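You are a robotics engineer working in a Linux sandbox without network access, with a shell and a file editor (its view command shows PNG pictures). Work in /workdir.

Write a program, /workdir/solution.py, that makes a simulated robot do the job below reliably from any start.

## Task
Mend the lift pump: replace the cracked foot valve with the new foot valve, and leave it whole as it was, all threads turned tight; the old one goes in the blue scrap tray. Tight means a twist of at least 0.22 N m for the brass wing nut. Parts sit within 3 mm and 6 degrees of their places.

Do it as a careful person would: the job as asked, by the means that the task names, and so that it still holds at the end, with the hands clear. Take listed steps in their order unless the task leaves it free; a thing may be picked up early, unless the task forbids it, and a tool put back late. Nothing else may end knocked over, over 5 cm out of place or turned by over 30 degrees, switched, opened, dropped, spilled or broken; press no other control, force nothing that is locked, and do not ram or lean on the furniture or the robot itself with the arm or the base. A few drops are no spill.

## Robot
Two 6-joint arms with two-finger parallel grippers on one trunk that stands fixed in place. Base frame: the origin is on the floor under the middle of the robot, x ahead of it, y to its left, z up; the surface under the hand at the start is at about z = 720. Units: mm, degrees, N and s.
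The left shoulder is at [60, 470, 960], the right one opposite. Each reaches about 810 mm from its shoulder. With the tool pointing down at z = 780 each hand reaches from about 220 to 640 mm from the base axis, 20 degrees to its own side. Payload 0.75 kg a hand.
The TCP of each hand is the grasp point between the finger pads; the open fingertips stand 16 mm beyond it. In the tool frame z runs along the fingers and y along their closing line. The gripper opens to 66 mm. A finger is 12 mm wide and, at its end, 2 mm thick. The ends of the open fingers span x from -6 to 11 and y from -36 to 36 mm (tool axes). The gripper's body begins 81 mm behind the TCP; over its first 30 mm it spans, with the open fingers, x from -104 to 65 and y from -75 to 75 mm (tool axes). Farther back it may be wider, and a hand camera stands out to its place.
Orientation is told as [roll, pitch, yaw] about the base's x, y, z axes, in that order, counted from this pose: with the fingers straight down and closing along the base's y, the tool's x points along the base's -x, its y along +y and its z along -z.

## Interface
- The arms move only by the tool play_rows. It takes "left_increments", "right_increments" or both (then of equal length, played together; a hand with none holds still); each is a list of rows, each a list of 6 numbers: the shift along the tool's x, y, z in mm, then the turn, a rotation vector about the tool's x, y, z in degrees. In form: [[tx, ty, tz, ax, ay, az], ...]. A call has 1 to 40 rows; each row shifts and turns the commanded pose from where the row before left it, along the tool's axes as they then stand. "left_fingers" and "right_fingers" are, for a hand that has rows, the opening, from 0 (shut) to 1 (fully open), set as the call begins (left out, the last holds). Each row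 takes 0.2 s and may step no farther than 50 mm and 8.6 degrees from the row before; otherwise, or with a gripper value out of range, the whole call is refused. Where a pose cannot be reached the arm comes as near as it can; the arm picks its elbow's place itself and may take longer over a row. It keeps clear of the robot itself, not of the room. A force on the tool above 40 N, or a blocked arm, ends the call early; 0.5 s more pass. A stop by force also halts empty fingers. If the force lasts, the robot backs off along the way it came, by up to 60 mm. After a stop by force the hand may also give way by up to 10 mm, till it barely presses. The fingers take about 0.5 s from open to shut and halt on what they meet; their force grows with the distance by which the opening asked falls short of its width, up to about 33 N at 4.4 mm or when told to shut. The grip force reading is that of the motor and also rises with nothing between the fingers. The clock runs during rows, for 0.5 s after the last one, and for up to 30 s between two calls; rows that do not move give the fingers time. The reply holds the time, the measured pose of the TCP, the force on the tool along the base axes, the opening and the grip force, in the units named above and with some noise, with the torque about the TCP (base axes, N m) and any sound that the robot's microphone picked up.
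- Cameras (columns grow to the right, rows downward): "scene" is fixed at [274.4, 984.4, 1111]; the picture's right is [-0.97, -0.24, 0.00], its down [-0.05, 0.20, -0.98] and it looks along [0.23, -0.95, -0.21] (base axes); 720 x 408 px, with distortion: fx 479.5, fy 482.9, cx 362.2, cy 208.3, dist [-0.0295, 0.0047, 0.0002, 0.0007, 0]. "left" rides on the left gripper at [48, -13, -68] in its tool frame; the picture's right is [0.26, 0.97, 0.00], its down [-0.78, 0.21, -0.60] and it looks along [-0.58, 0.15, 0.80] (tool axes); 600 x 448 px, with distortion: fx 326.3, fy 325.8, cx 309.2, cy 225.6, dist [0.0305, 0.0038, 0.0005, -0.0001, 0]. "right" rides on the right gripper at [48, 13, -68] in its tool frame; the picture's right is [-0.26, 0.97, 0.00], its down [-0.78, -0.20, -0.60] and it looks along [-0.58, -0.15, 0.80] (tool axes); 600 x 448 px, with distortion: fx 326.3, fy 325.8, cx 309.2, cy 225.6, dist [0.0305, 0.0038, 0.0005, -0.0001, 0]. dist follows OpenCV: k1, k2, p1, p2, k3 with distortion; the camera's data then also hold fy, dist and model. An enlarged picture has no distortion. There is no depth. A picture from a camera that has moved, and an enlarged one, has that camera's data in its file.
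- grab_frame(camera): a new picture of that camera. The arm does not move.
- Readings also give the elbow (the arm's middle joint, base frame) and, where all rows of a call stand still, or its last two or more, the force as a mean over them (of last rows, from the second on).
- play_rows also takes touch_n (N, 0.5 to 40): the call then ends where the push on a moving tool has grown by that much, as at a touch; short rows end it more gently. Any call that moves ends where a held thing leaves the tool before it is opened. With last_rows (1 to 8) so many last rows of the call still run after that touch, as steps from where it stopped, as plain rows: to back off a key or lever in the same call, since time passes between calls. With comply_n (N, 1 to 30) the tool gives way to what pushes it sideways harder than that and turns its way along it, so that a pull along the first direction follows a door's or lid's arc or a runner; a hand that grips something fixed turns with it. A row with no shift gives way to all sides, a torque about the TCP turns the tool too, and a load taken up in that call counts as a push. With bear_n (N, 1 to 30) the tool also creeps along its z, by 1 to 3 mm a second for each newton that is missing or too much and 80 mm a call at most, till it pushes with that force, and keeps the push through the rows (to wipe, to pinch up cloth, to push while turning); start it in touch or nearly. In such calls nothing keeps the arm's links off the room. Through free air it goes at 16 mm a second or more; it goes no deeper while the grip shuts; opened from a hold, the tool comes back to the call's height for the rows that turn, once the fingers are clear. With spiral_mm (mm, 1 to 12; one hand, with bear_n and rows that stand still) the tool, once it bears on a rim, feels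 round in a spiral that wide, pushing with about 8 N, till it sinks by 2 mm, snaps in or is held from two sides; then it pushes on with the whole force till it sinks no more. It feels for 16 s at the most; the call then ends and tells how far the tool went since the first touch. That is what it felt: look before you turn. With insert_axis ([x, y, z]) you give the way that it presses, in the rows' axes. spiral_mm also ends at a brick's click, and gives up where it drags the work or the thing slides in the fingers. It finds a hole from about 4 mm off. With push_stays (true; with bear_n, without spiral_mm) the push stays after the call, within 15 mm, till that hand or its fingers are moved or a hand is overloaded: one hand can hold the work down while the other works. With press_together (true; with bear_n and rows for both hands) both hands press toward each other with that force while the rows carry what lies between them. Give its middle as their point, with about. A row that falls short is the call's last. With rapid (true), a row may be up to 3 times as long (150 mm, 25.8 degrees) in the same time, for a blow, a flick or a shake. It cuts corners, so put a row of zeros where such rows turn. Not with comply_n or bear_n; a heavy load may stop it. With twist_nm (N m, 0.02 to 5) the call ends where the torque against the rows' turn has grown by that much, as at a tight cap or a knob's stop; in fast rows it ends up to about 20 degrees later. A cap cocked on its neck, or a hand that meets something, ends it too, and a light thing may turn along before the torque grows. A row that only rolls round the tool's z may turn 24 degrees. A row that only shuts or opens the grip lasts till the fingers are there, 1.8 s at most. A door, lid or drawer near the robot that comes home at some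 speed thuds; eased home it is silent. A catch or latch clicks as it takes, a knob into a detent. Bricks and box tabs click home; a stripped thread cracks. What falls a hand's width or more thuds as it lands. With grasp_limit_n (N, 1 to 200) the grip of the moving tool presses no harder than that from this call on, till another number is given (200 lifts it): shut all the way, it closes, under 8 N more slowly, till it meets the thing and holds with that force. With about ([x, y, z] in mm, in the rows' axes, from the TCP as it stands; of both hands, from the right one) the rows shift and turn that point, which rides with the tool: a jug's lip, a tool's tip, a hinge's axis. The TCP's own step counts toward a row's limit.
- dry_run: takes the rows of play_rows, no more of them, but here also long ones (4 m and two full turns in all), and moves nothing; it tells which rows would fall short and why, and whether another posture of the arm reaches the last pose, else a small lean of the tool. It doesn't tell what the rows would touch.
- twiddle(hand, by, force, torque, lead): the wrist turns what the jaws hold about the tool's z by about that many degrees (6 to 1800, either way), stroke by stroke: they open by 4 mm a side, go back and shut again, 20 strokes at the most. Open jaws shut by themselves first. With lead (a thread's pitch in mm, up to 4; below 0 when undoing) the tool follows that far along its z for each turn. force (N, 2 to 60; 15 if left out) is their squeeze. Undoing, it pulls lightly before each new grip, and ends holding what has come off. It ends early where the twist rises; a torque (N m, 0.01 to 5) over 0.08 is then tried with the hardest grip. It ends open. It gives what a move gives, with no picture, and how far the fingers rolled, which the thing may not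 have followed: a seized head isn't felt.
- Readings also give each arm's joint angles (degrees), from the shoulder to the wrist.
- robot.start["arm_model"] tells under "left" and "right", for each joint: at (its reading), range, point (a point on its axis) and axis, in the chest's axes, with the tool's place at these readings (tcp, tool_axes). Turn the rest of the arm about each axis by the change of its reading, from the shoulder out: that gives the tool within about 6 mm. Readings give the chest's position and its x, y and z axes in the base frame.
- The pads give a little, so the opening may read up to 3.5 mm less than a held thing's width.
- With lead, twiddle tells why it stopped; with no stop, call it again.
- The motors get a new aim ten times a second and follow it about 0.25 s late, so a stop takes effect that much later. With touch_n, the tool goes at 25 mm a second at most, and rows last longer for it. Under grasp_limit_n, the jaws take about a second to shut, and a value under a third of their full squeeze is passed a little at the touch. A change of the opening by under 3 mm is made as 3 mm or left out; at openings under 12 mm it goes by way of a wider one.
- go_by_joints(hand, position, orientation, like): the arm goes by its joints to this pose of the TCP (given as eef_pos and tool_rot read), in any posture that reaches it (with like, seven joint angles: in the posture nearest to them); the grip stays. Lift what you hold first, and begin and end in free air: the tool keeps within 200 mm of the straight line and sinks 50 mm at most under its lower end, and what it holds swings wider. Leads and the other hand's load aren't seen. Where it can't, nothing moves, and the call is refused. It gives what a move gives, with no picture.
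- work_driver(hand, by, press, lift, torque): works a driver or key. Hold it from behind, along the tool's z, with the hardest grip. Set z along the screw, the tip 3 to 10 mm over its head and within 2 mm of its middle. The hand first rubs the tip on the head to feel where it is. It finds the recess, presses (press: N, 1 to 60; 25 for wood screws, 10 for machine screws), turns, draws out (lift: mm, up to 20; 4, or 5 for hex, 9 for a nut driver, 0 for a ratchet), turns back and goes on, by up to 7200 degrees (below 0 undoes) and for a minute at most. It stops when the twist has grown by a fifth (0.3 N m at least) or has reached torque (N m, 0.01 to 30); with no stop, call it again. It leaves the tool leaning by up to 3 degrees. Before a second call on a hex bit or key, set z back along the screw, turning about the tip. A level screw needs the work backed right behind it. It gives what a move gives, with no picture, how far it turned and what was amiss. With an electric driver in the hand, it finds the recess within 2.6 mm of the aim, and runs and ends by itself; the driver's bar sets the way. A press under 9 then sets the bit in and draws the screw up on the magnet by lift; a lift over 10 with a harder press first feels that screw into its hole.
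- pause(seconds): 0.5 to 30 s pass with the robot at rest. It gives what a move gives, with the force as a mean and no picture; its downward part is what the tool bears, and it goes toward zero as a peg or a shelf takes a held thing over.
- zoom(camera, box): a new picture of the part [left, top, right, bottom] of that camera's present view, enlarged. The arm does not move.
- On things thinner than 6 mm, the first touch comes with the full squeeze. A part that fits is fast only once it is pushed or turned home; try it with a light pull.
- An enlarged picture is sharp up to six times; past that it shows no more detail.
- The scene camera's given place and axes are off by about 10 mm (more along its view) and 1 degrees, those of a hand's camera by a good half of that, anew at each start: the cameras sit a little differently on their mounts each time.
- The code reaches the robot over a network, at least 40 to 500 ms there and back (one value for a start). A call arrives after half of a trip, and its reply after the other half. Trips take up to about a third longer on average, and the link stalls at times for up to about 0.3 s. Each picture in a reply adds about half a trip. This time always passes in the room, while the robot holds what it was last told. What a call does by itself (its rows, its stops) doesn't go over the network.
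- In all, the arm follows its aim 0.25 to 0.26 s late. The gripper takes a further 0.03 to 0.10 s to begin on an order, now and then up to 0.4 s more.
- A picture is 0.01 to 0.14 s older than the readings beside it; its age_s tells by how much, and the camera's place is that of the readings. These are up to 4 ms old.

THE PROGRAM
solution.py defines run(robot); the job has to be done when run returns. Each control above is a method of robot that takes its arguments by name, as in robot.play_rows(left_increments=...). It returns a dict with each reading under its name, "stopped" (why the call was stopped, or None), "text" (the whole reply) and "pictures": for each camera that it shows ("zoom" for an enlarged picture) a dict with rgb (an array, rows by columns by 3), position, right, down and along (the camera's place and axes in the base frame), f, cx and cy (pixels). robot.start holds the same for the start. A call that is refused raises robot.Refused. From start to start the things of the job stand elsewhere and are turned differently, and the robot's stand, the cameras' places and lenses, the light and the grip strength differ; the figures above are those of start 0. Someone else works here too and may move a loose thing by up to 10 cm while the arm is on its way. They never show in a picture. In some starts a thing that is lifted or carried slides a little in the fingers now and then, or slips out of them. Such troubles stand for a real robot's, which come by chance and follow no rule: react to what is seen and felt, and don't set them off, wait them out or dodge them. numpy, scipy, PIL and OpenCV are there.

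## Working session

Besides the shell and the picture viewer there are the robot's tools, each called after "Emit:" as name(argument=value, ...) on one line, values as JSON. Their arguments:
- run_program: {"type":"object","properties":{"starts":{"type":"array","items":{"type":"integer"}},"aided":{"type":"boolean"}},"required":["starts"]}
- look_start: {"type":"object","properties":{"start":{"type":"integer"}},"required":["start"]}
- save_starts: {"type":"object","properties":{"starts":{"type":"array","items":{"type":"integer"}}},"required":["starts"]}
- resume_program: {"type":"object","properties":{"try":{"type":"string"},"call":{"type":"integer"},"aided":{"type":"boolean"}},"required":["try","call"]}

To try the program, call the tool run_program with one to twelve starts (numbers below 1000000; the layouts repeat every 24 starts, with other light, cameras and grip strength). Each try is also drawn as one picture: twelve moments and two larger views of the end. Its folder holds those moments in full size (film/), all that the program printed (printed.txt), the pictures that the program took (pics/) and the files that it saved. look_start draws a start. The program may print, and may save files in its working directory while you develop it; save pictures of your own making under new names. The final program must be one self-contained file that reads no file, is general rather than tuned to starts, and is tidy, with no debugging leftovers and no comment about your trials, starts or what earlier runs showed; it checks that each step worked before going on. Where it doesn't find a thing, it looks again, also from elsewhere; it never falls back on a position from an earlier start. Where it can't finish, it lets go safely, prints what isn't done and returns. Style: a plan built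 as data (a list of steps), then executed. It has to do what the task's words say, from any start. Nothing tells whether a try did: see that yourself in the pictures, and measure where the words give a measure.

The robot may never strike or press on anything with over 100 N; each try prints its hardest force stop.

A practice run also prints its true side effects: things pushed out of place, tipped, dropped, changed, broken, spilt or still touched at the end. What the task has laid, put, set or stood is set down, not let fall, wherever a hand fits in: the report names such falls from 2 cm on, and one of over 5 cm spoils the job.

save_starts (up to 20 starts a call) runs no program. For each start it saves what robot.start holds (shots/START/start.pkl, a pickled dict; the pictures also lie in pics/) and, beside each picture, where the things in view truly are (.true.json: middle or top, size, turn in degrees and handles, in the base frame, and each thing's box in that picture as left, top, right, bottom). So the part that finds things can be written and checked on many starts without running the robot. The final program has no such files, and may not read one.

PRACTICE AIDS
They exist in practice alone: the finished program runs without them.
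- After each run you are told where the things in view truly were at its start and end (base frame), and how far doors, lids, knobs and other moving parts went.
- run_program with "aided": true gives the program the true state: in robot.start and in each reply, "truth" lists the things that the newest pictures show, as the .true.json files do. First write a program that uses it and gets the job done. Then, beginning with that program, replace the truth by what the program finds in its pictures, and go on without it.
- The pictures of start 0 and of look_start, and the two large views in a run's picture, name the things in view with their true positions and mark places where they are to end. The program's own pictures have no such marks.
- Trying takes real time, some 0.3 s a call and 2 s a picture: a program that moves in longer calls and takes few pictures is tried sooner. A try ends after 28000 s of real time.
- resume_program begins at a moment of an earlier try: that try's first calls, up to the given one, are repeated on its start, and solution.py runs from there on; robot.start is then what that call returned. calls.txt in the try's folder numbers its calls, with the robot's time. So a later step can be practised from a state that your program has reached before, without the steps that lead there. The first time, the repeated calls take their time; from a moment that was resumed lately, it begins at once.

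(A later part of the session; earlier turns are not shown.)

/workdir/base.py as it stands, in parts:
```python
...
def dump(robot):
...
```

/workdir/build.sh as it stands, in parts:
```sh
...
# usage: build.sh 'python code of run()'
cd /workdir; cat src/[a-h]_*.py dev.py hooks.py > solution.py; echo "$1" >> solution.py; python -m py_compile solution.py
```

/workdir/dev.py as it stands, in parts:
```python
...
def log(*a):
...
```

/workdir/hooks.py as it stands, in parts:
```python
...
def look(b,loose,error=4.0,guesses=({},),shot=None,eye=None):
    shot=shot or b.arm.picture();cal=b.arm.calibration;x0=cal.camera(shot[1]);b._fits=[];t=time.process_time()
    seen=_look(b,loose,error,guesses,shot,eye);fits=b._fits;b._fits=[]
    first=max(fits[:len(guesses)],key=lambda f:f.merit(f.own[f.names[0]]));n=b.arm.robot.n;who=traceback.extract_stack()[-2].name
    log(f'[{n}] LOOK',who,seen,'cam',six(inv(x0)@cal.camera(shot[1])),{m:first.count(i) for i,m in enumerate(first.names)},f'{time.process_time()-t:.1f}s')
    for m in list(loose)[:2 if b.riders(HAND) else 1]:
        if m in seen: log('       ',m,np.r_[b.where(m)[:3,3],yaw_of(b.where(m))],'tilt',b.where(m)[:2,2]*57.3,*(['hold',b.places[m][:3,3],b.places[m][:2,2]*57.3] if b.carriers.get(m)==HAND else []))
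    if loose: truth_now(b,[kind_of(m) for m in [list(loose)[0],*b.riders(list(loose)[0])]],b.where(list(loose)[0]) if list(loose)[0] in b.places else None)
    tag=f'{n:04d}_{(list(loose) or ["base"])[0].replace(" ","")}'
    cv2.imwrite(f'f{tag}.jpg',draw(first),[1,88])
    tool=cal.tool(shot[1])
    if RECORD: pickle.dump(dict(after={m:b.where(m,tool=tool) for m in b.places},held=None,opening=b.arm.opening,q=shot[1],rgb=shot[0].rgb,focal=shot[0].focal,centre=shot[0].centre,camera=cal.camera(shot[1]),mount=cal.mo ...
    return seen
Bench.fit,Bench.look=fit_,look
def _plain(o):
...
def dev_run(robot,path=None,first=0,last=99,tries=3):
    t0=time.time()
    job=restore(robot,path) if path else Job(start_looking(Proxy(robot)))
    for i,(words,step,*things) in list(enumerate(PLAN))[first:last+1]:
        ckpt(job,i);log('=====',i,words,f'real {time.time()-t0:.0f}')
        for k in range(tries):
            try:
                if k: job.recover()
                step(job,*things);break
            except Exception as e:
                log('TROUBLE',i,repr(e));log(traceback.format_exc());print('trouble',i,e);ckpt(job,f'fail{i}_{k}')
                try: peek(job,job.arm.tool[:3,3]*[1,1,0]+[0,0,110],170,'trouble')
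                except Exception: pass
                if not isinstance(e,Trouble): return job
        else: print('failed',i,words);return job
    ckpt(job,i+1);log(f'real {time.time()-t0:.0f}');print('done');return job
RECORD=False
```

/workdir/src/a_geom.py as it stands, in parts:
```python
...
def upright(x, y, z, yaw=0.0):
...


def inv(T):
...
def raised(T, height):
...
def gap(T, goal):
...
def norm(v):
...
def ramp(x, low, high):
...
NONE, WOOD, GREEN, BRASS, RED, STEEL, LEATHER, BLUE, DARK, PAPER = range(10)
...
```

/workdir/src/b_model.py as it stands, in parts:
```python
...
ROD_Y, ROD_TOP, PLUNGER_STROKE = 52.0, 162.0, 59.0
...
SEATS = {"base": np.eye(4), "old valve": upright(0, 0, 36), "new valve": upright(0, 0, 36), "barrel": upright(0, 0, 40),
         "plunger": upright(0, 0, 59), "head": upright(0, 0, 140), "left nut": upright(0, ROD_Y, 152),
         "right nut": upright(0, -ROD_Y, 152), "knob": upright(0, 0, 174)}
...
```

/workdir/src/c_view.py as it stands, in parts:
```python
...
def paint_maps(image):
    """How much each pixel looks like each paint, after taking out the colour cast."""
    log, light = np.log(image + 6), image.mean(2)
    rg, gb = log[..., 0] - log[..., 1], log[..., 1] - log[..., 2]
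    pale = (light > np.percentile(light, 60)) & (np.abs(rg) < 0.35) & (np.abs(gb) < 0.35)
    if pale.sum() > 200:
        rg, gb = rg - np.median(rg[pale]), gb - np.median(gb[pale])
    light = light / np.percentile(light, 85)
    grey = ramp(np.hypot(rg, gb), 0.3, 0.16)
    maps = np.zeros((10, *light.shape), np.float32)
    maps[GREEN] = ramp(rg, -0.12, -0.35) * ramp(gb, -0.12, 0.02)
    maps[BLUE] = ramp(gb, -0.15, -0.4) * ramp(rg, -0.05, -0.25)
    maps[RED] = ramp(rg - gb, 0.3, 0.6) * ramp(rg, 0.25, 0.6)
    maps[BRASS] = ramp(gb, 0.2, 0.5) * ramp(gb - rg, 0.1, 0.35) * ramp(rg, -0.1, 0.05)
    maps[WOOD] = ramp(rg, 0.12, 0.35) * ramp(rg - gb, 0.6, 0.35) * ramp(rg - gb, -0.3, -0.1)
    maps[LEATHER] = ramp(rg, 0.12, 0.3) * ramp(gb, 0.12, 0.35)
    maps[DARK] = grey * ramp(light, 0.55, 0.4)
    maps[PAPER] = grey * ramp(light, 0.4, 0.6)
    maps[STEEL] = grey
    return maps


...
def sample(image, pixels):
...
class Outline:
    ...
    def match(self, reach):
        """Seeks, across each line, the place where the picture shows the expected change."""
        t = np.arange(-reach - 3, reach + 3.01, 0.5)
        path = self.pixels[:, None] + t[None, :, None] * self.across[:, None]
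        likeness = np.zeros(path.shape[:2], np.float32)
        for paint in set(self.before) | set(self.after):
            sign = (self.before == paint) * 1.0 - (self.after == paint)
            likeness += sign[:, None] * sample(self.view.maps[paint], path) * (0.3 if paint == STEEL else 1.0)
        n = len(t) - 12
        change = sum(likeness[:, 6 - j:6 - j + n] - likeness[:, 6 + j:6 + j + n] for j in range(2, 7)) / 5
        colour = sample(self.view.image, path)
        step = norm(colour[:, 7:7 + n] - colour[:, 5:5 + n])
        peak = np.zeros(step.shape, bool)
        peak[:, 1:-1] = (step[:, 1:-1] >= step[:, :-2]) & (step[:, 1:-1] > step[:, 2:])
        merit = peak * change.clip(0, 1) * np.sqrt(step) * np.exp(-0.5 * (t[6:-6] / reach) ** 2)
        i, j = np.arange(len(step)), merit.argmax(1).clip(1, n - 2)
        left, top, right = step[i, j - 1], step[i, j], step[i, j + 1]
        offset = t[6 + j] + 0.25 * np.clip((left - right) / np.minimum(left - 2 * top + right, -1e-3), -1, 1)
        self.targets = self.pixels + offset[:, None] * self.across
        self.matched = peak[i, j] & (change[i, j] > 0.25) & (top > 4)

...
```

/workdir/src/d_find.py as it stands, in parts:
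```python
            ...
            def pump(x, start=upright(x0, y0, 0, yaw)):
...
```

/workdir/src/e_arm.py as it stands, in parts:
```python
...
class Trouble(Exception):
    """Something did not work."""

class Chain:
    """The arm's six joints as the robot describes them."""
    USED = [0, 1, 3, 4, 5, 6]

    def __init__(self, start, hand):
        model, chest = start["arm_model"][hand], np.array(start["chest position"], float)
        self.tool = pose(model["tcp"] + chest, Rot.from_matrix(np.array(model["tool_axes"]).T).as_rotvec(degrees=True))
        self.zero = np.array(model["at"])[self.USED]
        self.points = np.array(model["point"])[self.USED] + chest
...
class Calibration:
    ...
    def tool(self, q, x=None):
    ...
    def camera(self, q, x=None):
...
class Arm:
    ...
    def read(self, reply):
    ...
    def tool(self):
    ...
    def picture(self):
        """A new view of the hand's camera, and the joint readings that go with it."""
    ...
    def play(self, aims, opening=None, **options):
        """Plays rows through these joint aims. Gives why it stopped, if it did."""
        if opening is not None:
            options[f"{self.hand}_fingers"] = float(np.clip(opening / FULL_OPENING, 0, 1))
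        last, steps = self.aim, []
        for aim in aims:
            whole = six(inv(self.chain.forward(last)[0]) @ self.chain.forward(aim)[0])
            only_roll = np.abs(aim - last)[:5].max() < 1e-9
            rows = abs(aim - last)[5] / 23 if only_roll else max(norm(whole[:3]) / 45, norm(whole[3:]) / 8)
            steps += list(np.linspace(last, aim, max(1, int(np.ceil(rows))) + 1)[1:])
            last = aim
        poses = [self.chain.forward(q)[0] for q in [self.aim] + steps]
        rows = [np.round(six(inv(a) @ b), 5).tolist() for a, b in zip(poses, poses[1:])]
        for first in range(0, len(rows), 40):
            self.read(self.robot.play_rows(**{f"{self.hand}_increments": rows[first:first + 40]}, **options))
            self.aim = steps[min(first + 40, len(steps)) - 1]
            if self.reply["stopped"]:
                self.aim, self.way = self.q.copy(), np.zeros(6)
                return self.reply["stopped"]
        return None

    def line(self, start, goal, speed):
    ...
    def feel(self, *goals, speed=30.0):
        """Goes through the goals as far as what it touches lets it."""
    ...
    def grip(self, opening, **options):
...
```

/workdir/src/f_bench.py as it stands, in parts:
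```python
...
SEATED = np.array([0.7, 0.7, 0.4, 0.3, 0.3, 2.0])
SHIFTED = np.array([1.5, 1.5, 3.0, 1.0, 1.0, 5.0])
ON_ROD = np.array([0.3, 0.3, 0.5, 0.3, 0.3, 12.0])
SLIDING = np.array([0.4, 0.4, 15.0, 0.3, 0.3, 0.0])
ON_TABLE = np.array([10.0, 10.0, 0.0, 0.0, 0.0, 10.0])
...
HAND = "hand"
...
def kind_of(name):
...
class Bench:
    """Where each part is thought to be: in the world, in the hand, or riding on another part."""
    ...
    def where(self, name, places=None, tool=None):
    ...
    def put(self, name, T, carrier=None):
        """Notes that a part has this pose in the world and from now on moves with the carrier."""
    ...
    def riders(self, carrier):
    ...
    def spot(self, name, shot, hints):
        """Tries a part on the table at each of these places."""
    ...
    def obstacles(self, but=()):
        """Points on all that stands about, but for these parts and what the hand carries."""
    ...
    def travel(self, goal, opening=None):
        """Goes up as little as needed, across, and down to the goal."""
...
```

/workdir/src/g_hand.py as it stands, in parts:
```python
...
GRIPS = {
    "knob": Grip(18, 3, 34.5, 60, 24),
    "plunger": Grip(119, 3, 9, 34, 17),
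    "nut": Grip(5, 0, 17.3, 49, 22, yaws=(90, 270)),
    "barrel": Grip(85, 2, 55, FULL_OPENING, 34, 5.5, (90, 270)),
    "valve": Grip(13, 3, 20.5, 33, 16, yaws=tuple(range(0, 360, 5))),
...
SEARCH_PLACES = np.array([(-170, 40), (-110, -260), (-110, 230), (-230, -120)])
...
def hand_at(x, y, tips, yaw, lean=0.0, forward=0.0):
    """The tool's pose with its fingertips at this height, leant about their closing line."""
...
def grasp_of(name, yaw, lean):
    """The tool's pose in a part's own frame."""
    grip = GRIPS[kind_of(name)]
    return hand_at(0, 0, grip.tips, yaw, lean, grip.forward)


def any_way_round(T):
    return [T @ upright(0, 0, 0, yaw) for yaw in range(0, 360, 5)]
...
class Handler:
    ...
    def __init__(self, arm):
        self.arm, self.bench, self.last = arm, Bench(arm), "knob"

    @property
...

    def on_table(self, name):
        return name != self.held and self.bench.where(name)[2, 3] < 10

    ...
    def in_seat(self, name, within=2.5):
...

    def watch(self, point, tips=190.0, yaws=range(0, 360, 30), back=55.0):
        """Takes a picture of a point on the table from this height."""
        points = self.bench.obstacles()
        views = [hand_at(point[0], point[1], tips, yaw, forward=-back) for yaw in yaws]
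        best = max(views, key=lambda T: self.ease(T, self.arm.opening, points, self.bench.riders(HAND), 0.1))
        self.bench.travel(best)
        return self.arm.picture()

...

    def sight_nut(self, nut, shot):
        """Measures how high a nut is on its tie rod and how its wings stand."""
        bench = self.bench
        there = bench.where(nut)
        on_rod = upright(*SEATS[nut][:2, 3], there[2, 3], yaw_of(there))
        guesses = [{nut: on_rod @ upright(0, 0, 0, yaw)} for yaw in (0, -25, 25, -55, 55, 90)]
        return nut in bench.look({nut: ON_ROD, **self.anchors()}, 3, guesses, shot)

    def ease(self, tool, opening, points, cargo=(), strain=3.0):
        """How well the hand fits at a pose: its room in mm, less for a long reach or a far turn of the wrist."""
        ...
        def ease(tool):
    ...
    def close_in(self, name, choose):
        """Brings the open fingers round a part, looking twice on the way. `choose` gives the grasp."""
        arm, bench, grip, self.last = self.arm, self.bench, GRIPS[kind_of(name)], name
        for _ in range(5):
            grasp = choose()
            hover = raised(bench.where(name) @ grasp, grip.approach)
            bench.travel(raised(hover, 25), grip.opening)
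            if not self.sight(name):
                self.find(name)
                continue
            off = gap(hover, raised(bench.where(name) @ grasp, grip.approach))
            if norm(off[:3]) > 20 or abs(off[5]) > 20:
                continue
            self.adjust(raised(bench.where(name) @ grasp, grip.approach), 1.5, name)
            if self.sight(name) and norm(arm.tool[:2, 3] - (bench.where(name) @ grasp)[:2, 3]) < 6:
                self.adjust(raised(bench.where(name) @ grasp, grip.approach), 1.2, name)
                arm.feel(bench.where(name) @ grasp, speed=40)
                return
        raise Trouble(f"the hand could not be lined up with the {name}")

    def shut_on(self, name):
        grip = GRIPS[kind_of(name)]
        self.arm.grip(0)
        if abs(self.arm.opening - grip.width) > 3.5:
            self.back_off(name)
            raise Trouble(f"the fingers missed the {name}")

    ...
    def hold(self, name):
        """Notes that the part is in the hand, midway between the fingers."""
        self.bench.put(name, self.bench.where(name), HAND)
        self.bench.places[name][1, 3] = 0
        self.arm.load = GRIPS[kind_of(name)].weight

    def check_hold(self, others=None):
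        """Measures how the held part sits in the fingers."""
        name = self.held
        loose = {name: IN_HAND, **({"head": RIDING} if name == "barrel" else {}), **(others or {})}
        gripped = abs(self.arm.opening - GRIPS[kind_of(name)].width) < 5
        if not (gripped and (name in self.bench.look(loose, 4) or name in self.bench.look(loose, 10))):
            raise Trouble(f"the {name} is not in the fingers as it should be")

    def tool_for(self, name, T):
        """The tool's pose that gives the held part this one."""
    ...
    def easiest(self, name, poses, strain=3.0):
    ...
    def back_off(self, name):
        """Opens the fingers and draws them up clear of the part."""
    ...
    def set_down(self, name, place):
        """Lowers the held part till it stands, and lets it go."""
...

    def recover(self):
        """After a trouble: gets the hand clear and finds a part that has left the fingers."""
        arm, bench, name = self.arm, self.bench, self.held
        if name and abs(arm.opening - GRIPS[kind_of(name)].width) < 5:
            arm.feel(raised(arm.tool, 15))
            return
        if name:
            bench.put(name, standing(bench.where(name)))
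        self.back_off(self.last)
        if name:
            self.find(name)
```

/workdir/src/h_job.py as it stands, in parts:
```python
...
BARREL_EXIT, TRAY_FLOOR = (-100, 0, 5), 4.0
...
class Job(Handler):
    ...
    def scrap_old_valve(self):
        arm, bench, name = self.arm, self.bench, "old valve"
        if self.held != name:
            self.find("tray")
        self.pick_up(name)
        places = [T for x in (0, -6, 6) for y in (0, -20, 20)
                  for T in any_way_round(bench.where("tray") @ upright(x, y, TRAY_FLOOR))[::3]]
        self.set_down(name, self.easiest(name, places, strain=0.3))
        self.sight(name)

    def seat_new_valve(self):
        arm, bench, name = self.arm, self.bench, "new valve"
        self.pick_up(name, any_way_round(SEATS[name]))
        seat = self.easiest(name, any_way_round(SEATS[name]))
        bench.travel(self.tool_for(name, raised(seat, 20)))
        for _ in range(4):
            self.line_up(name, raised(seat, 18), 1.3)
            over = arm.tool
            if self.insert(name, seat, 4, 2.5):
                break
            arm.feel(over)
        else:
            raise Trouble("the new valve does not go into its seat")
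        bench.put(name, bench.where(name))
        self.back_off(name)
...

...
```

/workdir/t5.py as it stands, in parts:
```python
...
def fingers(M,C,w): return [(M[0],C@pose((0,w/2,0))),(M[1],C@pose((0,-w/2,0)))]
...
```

View /workdir/v/m.png

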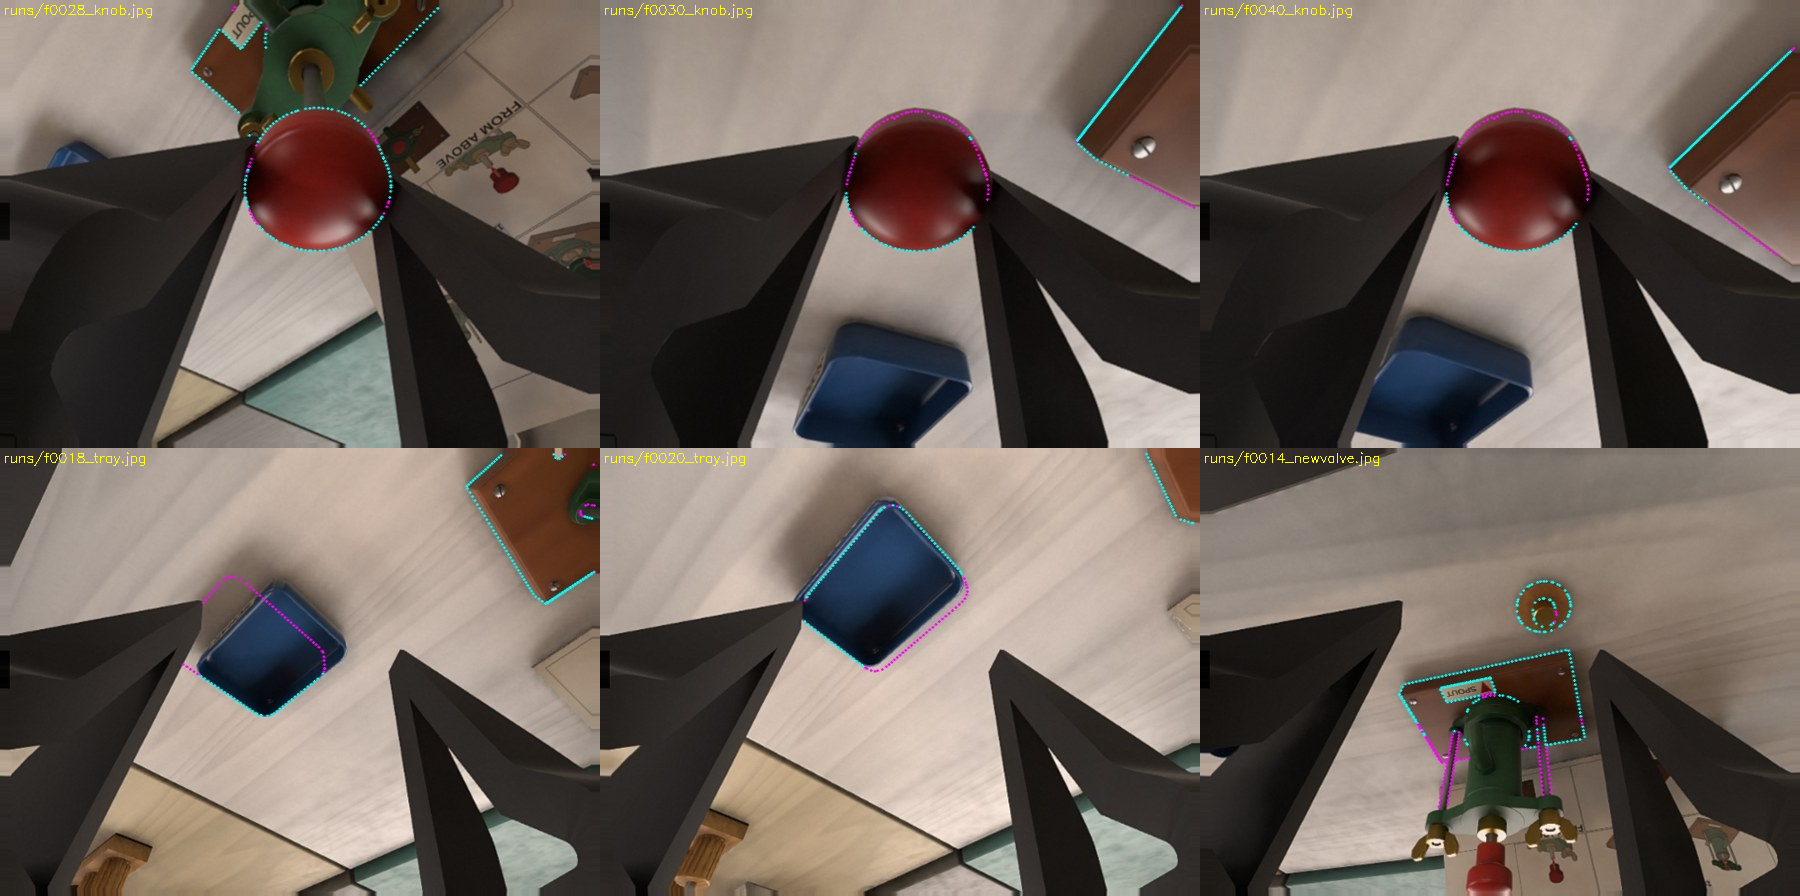

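```bash
cd /workdir && df -h . | tail -1 && du -sh runs && python - <<'E'
p='src/c_view.py';s=open(p).read()
s=s.replace('''    maps[STEEL] = grey
''','''    maps[STEEL] = 0.3 * grey
    maps[NONE] = 0.4 * grey * ramp(light, 0.45, 0.7)
''')
s=s.replace('''sample(self.view.maps[paint], path) * (0.3 if paint == STEEL else 1.0)''','''sample(self.view.maps[paint], path)''')
open(p,'w').write(s)

p='src/e_arm.py';s=open(p).read()
s=s.replace('''class Chain:''','''class Slip(Trouble):
    """A part has left the fingers."""


class Chain:''')
s=s.replace('''                self.aim, self.way = self.q.copy(), np.zeros(6)
''','''                self.aim, self.way = self.q.copy(), np.zeros(6)
                if "left the tool" in self.reply["stopped"]:
                    raise Slip("a part slipped out of the fingers")
''')
open(p,'w').write(s)

p='src/g_hand.py';s=open(p).read()
s=s.replace('''        self.arm, self.bench, self.last = arm, Bench(arm), "knob"
''','''        self.arm, self.bench = arm, Bench(arm)
        self.last, self.taken_from = "knob", SEATS["knob"]
''')
a=s.index('    def watch');b=s.index('    def sight_nut')
s=s[:a]+'''    def watch(self, point, tips, yaws=range(0, 360, 30)):
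        """Takes a picture of a point on the table from this height."""
        points = self.bench.obstacles()
        views = [hand_at(point[0], point[1], tips, yaw, forward=-back) for yaw in yaws for back in (55, 120)]
        best = max(views, key=lambda T: self.ease(T, self.arm.opening, points, self.bench.riders(HAND), 0.1))
        self.bench.travel(best)
        return self.arm.picture()

    def find(self, name, near=None):
        """Seeks a part on the table: where it was last, wherever its colours show, and all over the space by the pump."""
        near = self.bench.where(name)[:2, 3] if near is None and name in self.bench.places else near
        ahead = SEARCH_PLACES if near is None else [near, *sorted(SEARCH_PLACES, key=lambda place: norm(place - near))]
        ahead, visited = list(ahead) * 2, []
        while ahead and len(visited) < 14:
            place = ahead.pop(0)
            again = any(norm(np.subtract(place, other)) < 30 for other in visited)
            visited.append(place)
            try:
                shot = self.watch(place, 260, (-90, 90)) if again else self.watch(place, 210)
            except Trouble:
                continue
            hints = [hint for hint in self.bench.hints(name, shot, place, 330) if hint[0] < 120]
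            if self.bench.spot(name, shot, hints):
                return
            ahead = [hint for hint in hints[:1] if all(norm(np.subtract(hint, other)) > 40 for other in visited)] + ahead
        raise Trouble(f"the {name} is nowhere to be seen")

    def sight(self, name):
        """Looks for a part at or near its known place."""
        bench, shot = self.bench, self.arm.picture()
        there = bench.where(name)
        if there[2, 3] < 10:
            return (name in bench.look({name: ON_TABLE}, 6, shot=shot)
                    or bench.spot(name, shot, bench.hints(name, shot, there[:2, 3], 130)))
        if kind_of(name) == "nut":
            return self.sight_nut(name, shot)
        anchors = {other: SEATED for other in self.anchors() if other not in (name, *bench.riders(name))}
        if name in ("plunger", "knob"):
            guesses = [{name: raised(SEATS[name], height)} for height in np.linspace(0, PLUNGER_STROKE, 7)]
            return name in bench.look({name: SLIDING, **anchors}, 4, guesses, shot)
        return name in bench.look({name: SEATED if self.in_seat(name, 6) else SHIFTED, **anchors}, shot=shot)

'''+s[b:]
s=s.replace('''        self.bench.put(name, self.bench.where(name), HAND)
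''','''        self.taken_from = self.bench.where(name)
        self.bench.put(name, self.taken_from, HAND)
''')
a=s.index('    def recover')
s=s[:a]+'''    def recover(self, trouble):
        """Gets the hand clear after a trouble, and finds a part that has left the fingers."""
        arm, bench, name = self.arm, self.bench, self.held
        if name and self.grips(name) and not isinstance(trouble, Slip):
            arm.feel(raised(arm.tool, 15))
            return
        if name:
            fell_at = bench.where(name)[:2, 3]
            bench.put(name, self.taken_from)
        self.back_off(self.last)
        if name and not (norm(fell_at - self.taken_from[:2, 3]) < 40 and self.sight(name)):
            self.find(name, fell_at)
'''
s=s.replace('''        gripped = abs(self.arm.opening - GRIPS[kind_of(name)].width) < 5
        if not (gripped and (''','''        if not (self.grips(name) and (''')
s=s.replace('''    def on_table(self, name):''','''    def grips(self, name):
        return abs(self.arm.opening - GRIPS[kind_of(name)].width) < 4

    def on_table(self, name):''')
s=s.replace('''        grip = GRIPS[kind_of(name)]
        self.arm.grip(0)
        if abs(self.arm.opening - grip.width) > 3.5:
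            self.back_off(name)
''','''        self.arm.grip(0)
        if not self.grips(name):
''')
open(p,'w').write(s)

p='src/f_bench.py';s=open(p).read()
s=s.replace('SLIDING = np.array([0.4, 0.4, 15.0, 0.3, 0.3, 0.0])','SLIDING = np.array([0.7, 0.7, 5.0, 0.3, 0.3, 0.0])')
open(p,'w').write(s)

p='src/h_job.py';s=open(p).read()
a=s.index('        places = [T for x in (0, -6, 6)');b=s.index('    def seat_new_valve')
s=s[:a]+'''        for _ in range(5):
            tray = bench.where("tray")
            places = [T for x in (0, -6, 6) for y in (0, -15, 15) for T in any_way_round(tray @ upright(x, y, TRAY_FLOOR))[::3]]
            place = self.easiest(name, places, strain=0.3)
            bench.travel(self.tool_for(name, raised(place, 90)))
            if not self.sight("tray"):
                self.find("tray")
            elif norm(gap(tray, bench.where("tray"))[:2]) < 12:
                break
        else:
            raise Trouble("the hand could not be lined up with the tray")
        self.set_down(name, bench.where("tray") @ inv(tray) @ place)
        self.sight(name)

'''+s[b:]
open(p,'w').write(s)

p='hooks.py';s=open(p).read()
s=s.replace('''    shot=shot or b.arm.picture();cal=b.arm.calibration;x0=cal.camera(shot[1]);b._fits=[];t=time.process_time()
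''','''    shot=shot or b.arm.picture();cal=b.arm.calibration;x0=cal.camera(shot[1]);b._fits=[]
    who=traceback.extract_stack()[-2].name;b.arm.robot.looks=getattr(b.arm.robot,'__dict__').get('looks',0)+1
    if RECORD and (who!='sight_nut' or b.arm.robot.looks%4==0):
        v=shot[0];names={id(globals()[k]):k for k in ('SEATED','SHIFTED','ON_ROD','SLIDING','ON_TABLE','RIDING','HANGING','IN_HAND') if k in globals()}
        pickle.dump(dict(bench=_plain(b),arm=_plain(b.arm),png=cv2.imencode('.png',v.rgb)[1],focal=v.focal,centre=v.centre,q=shot[1],loose={k:names.get(id(s),s) for k,s in loose.items()},error=error,guesses=guesses,eye=eye,who=who,truth=b.arm.robot.truth,pump=b.arm.robot.pump),open(f'look{b.arm.robot.n:04d}_{b.arm.robot.looks}.pkl','wb'))
    t=time.process_time()
''')
a=s.index('    tool=cal.tool(shot[1])\n');b=s.index('    return seen\n')
s=s[:a]+s[b:]
s=s.replace("if k: job.recover()","if k: job.recover(trouble)").replace("log('TROUBLE',i,repr(e));","trouble=e;log('TROUBLE',i,repr(e));").replace("RECORD=False","RECORD=True").replace("tries=3","tries=4")
open(p,'w').write(s)
E
./build.sh 'def run(robot): dev_run(robot)'
```

```text
/dev/vda        252G  2.3G   79G   3% /
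727M	runs
```

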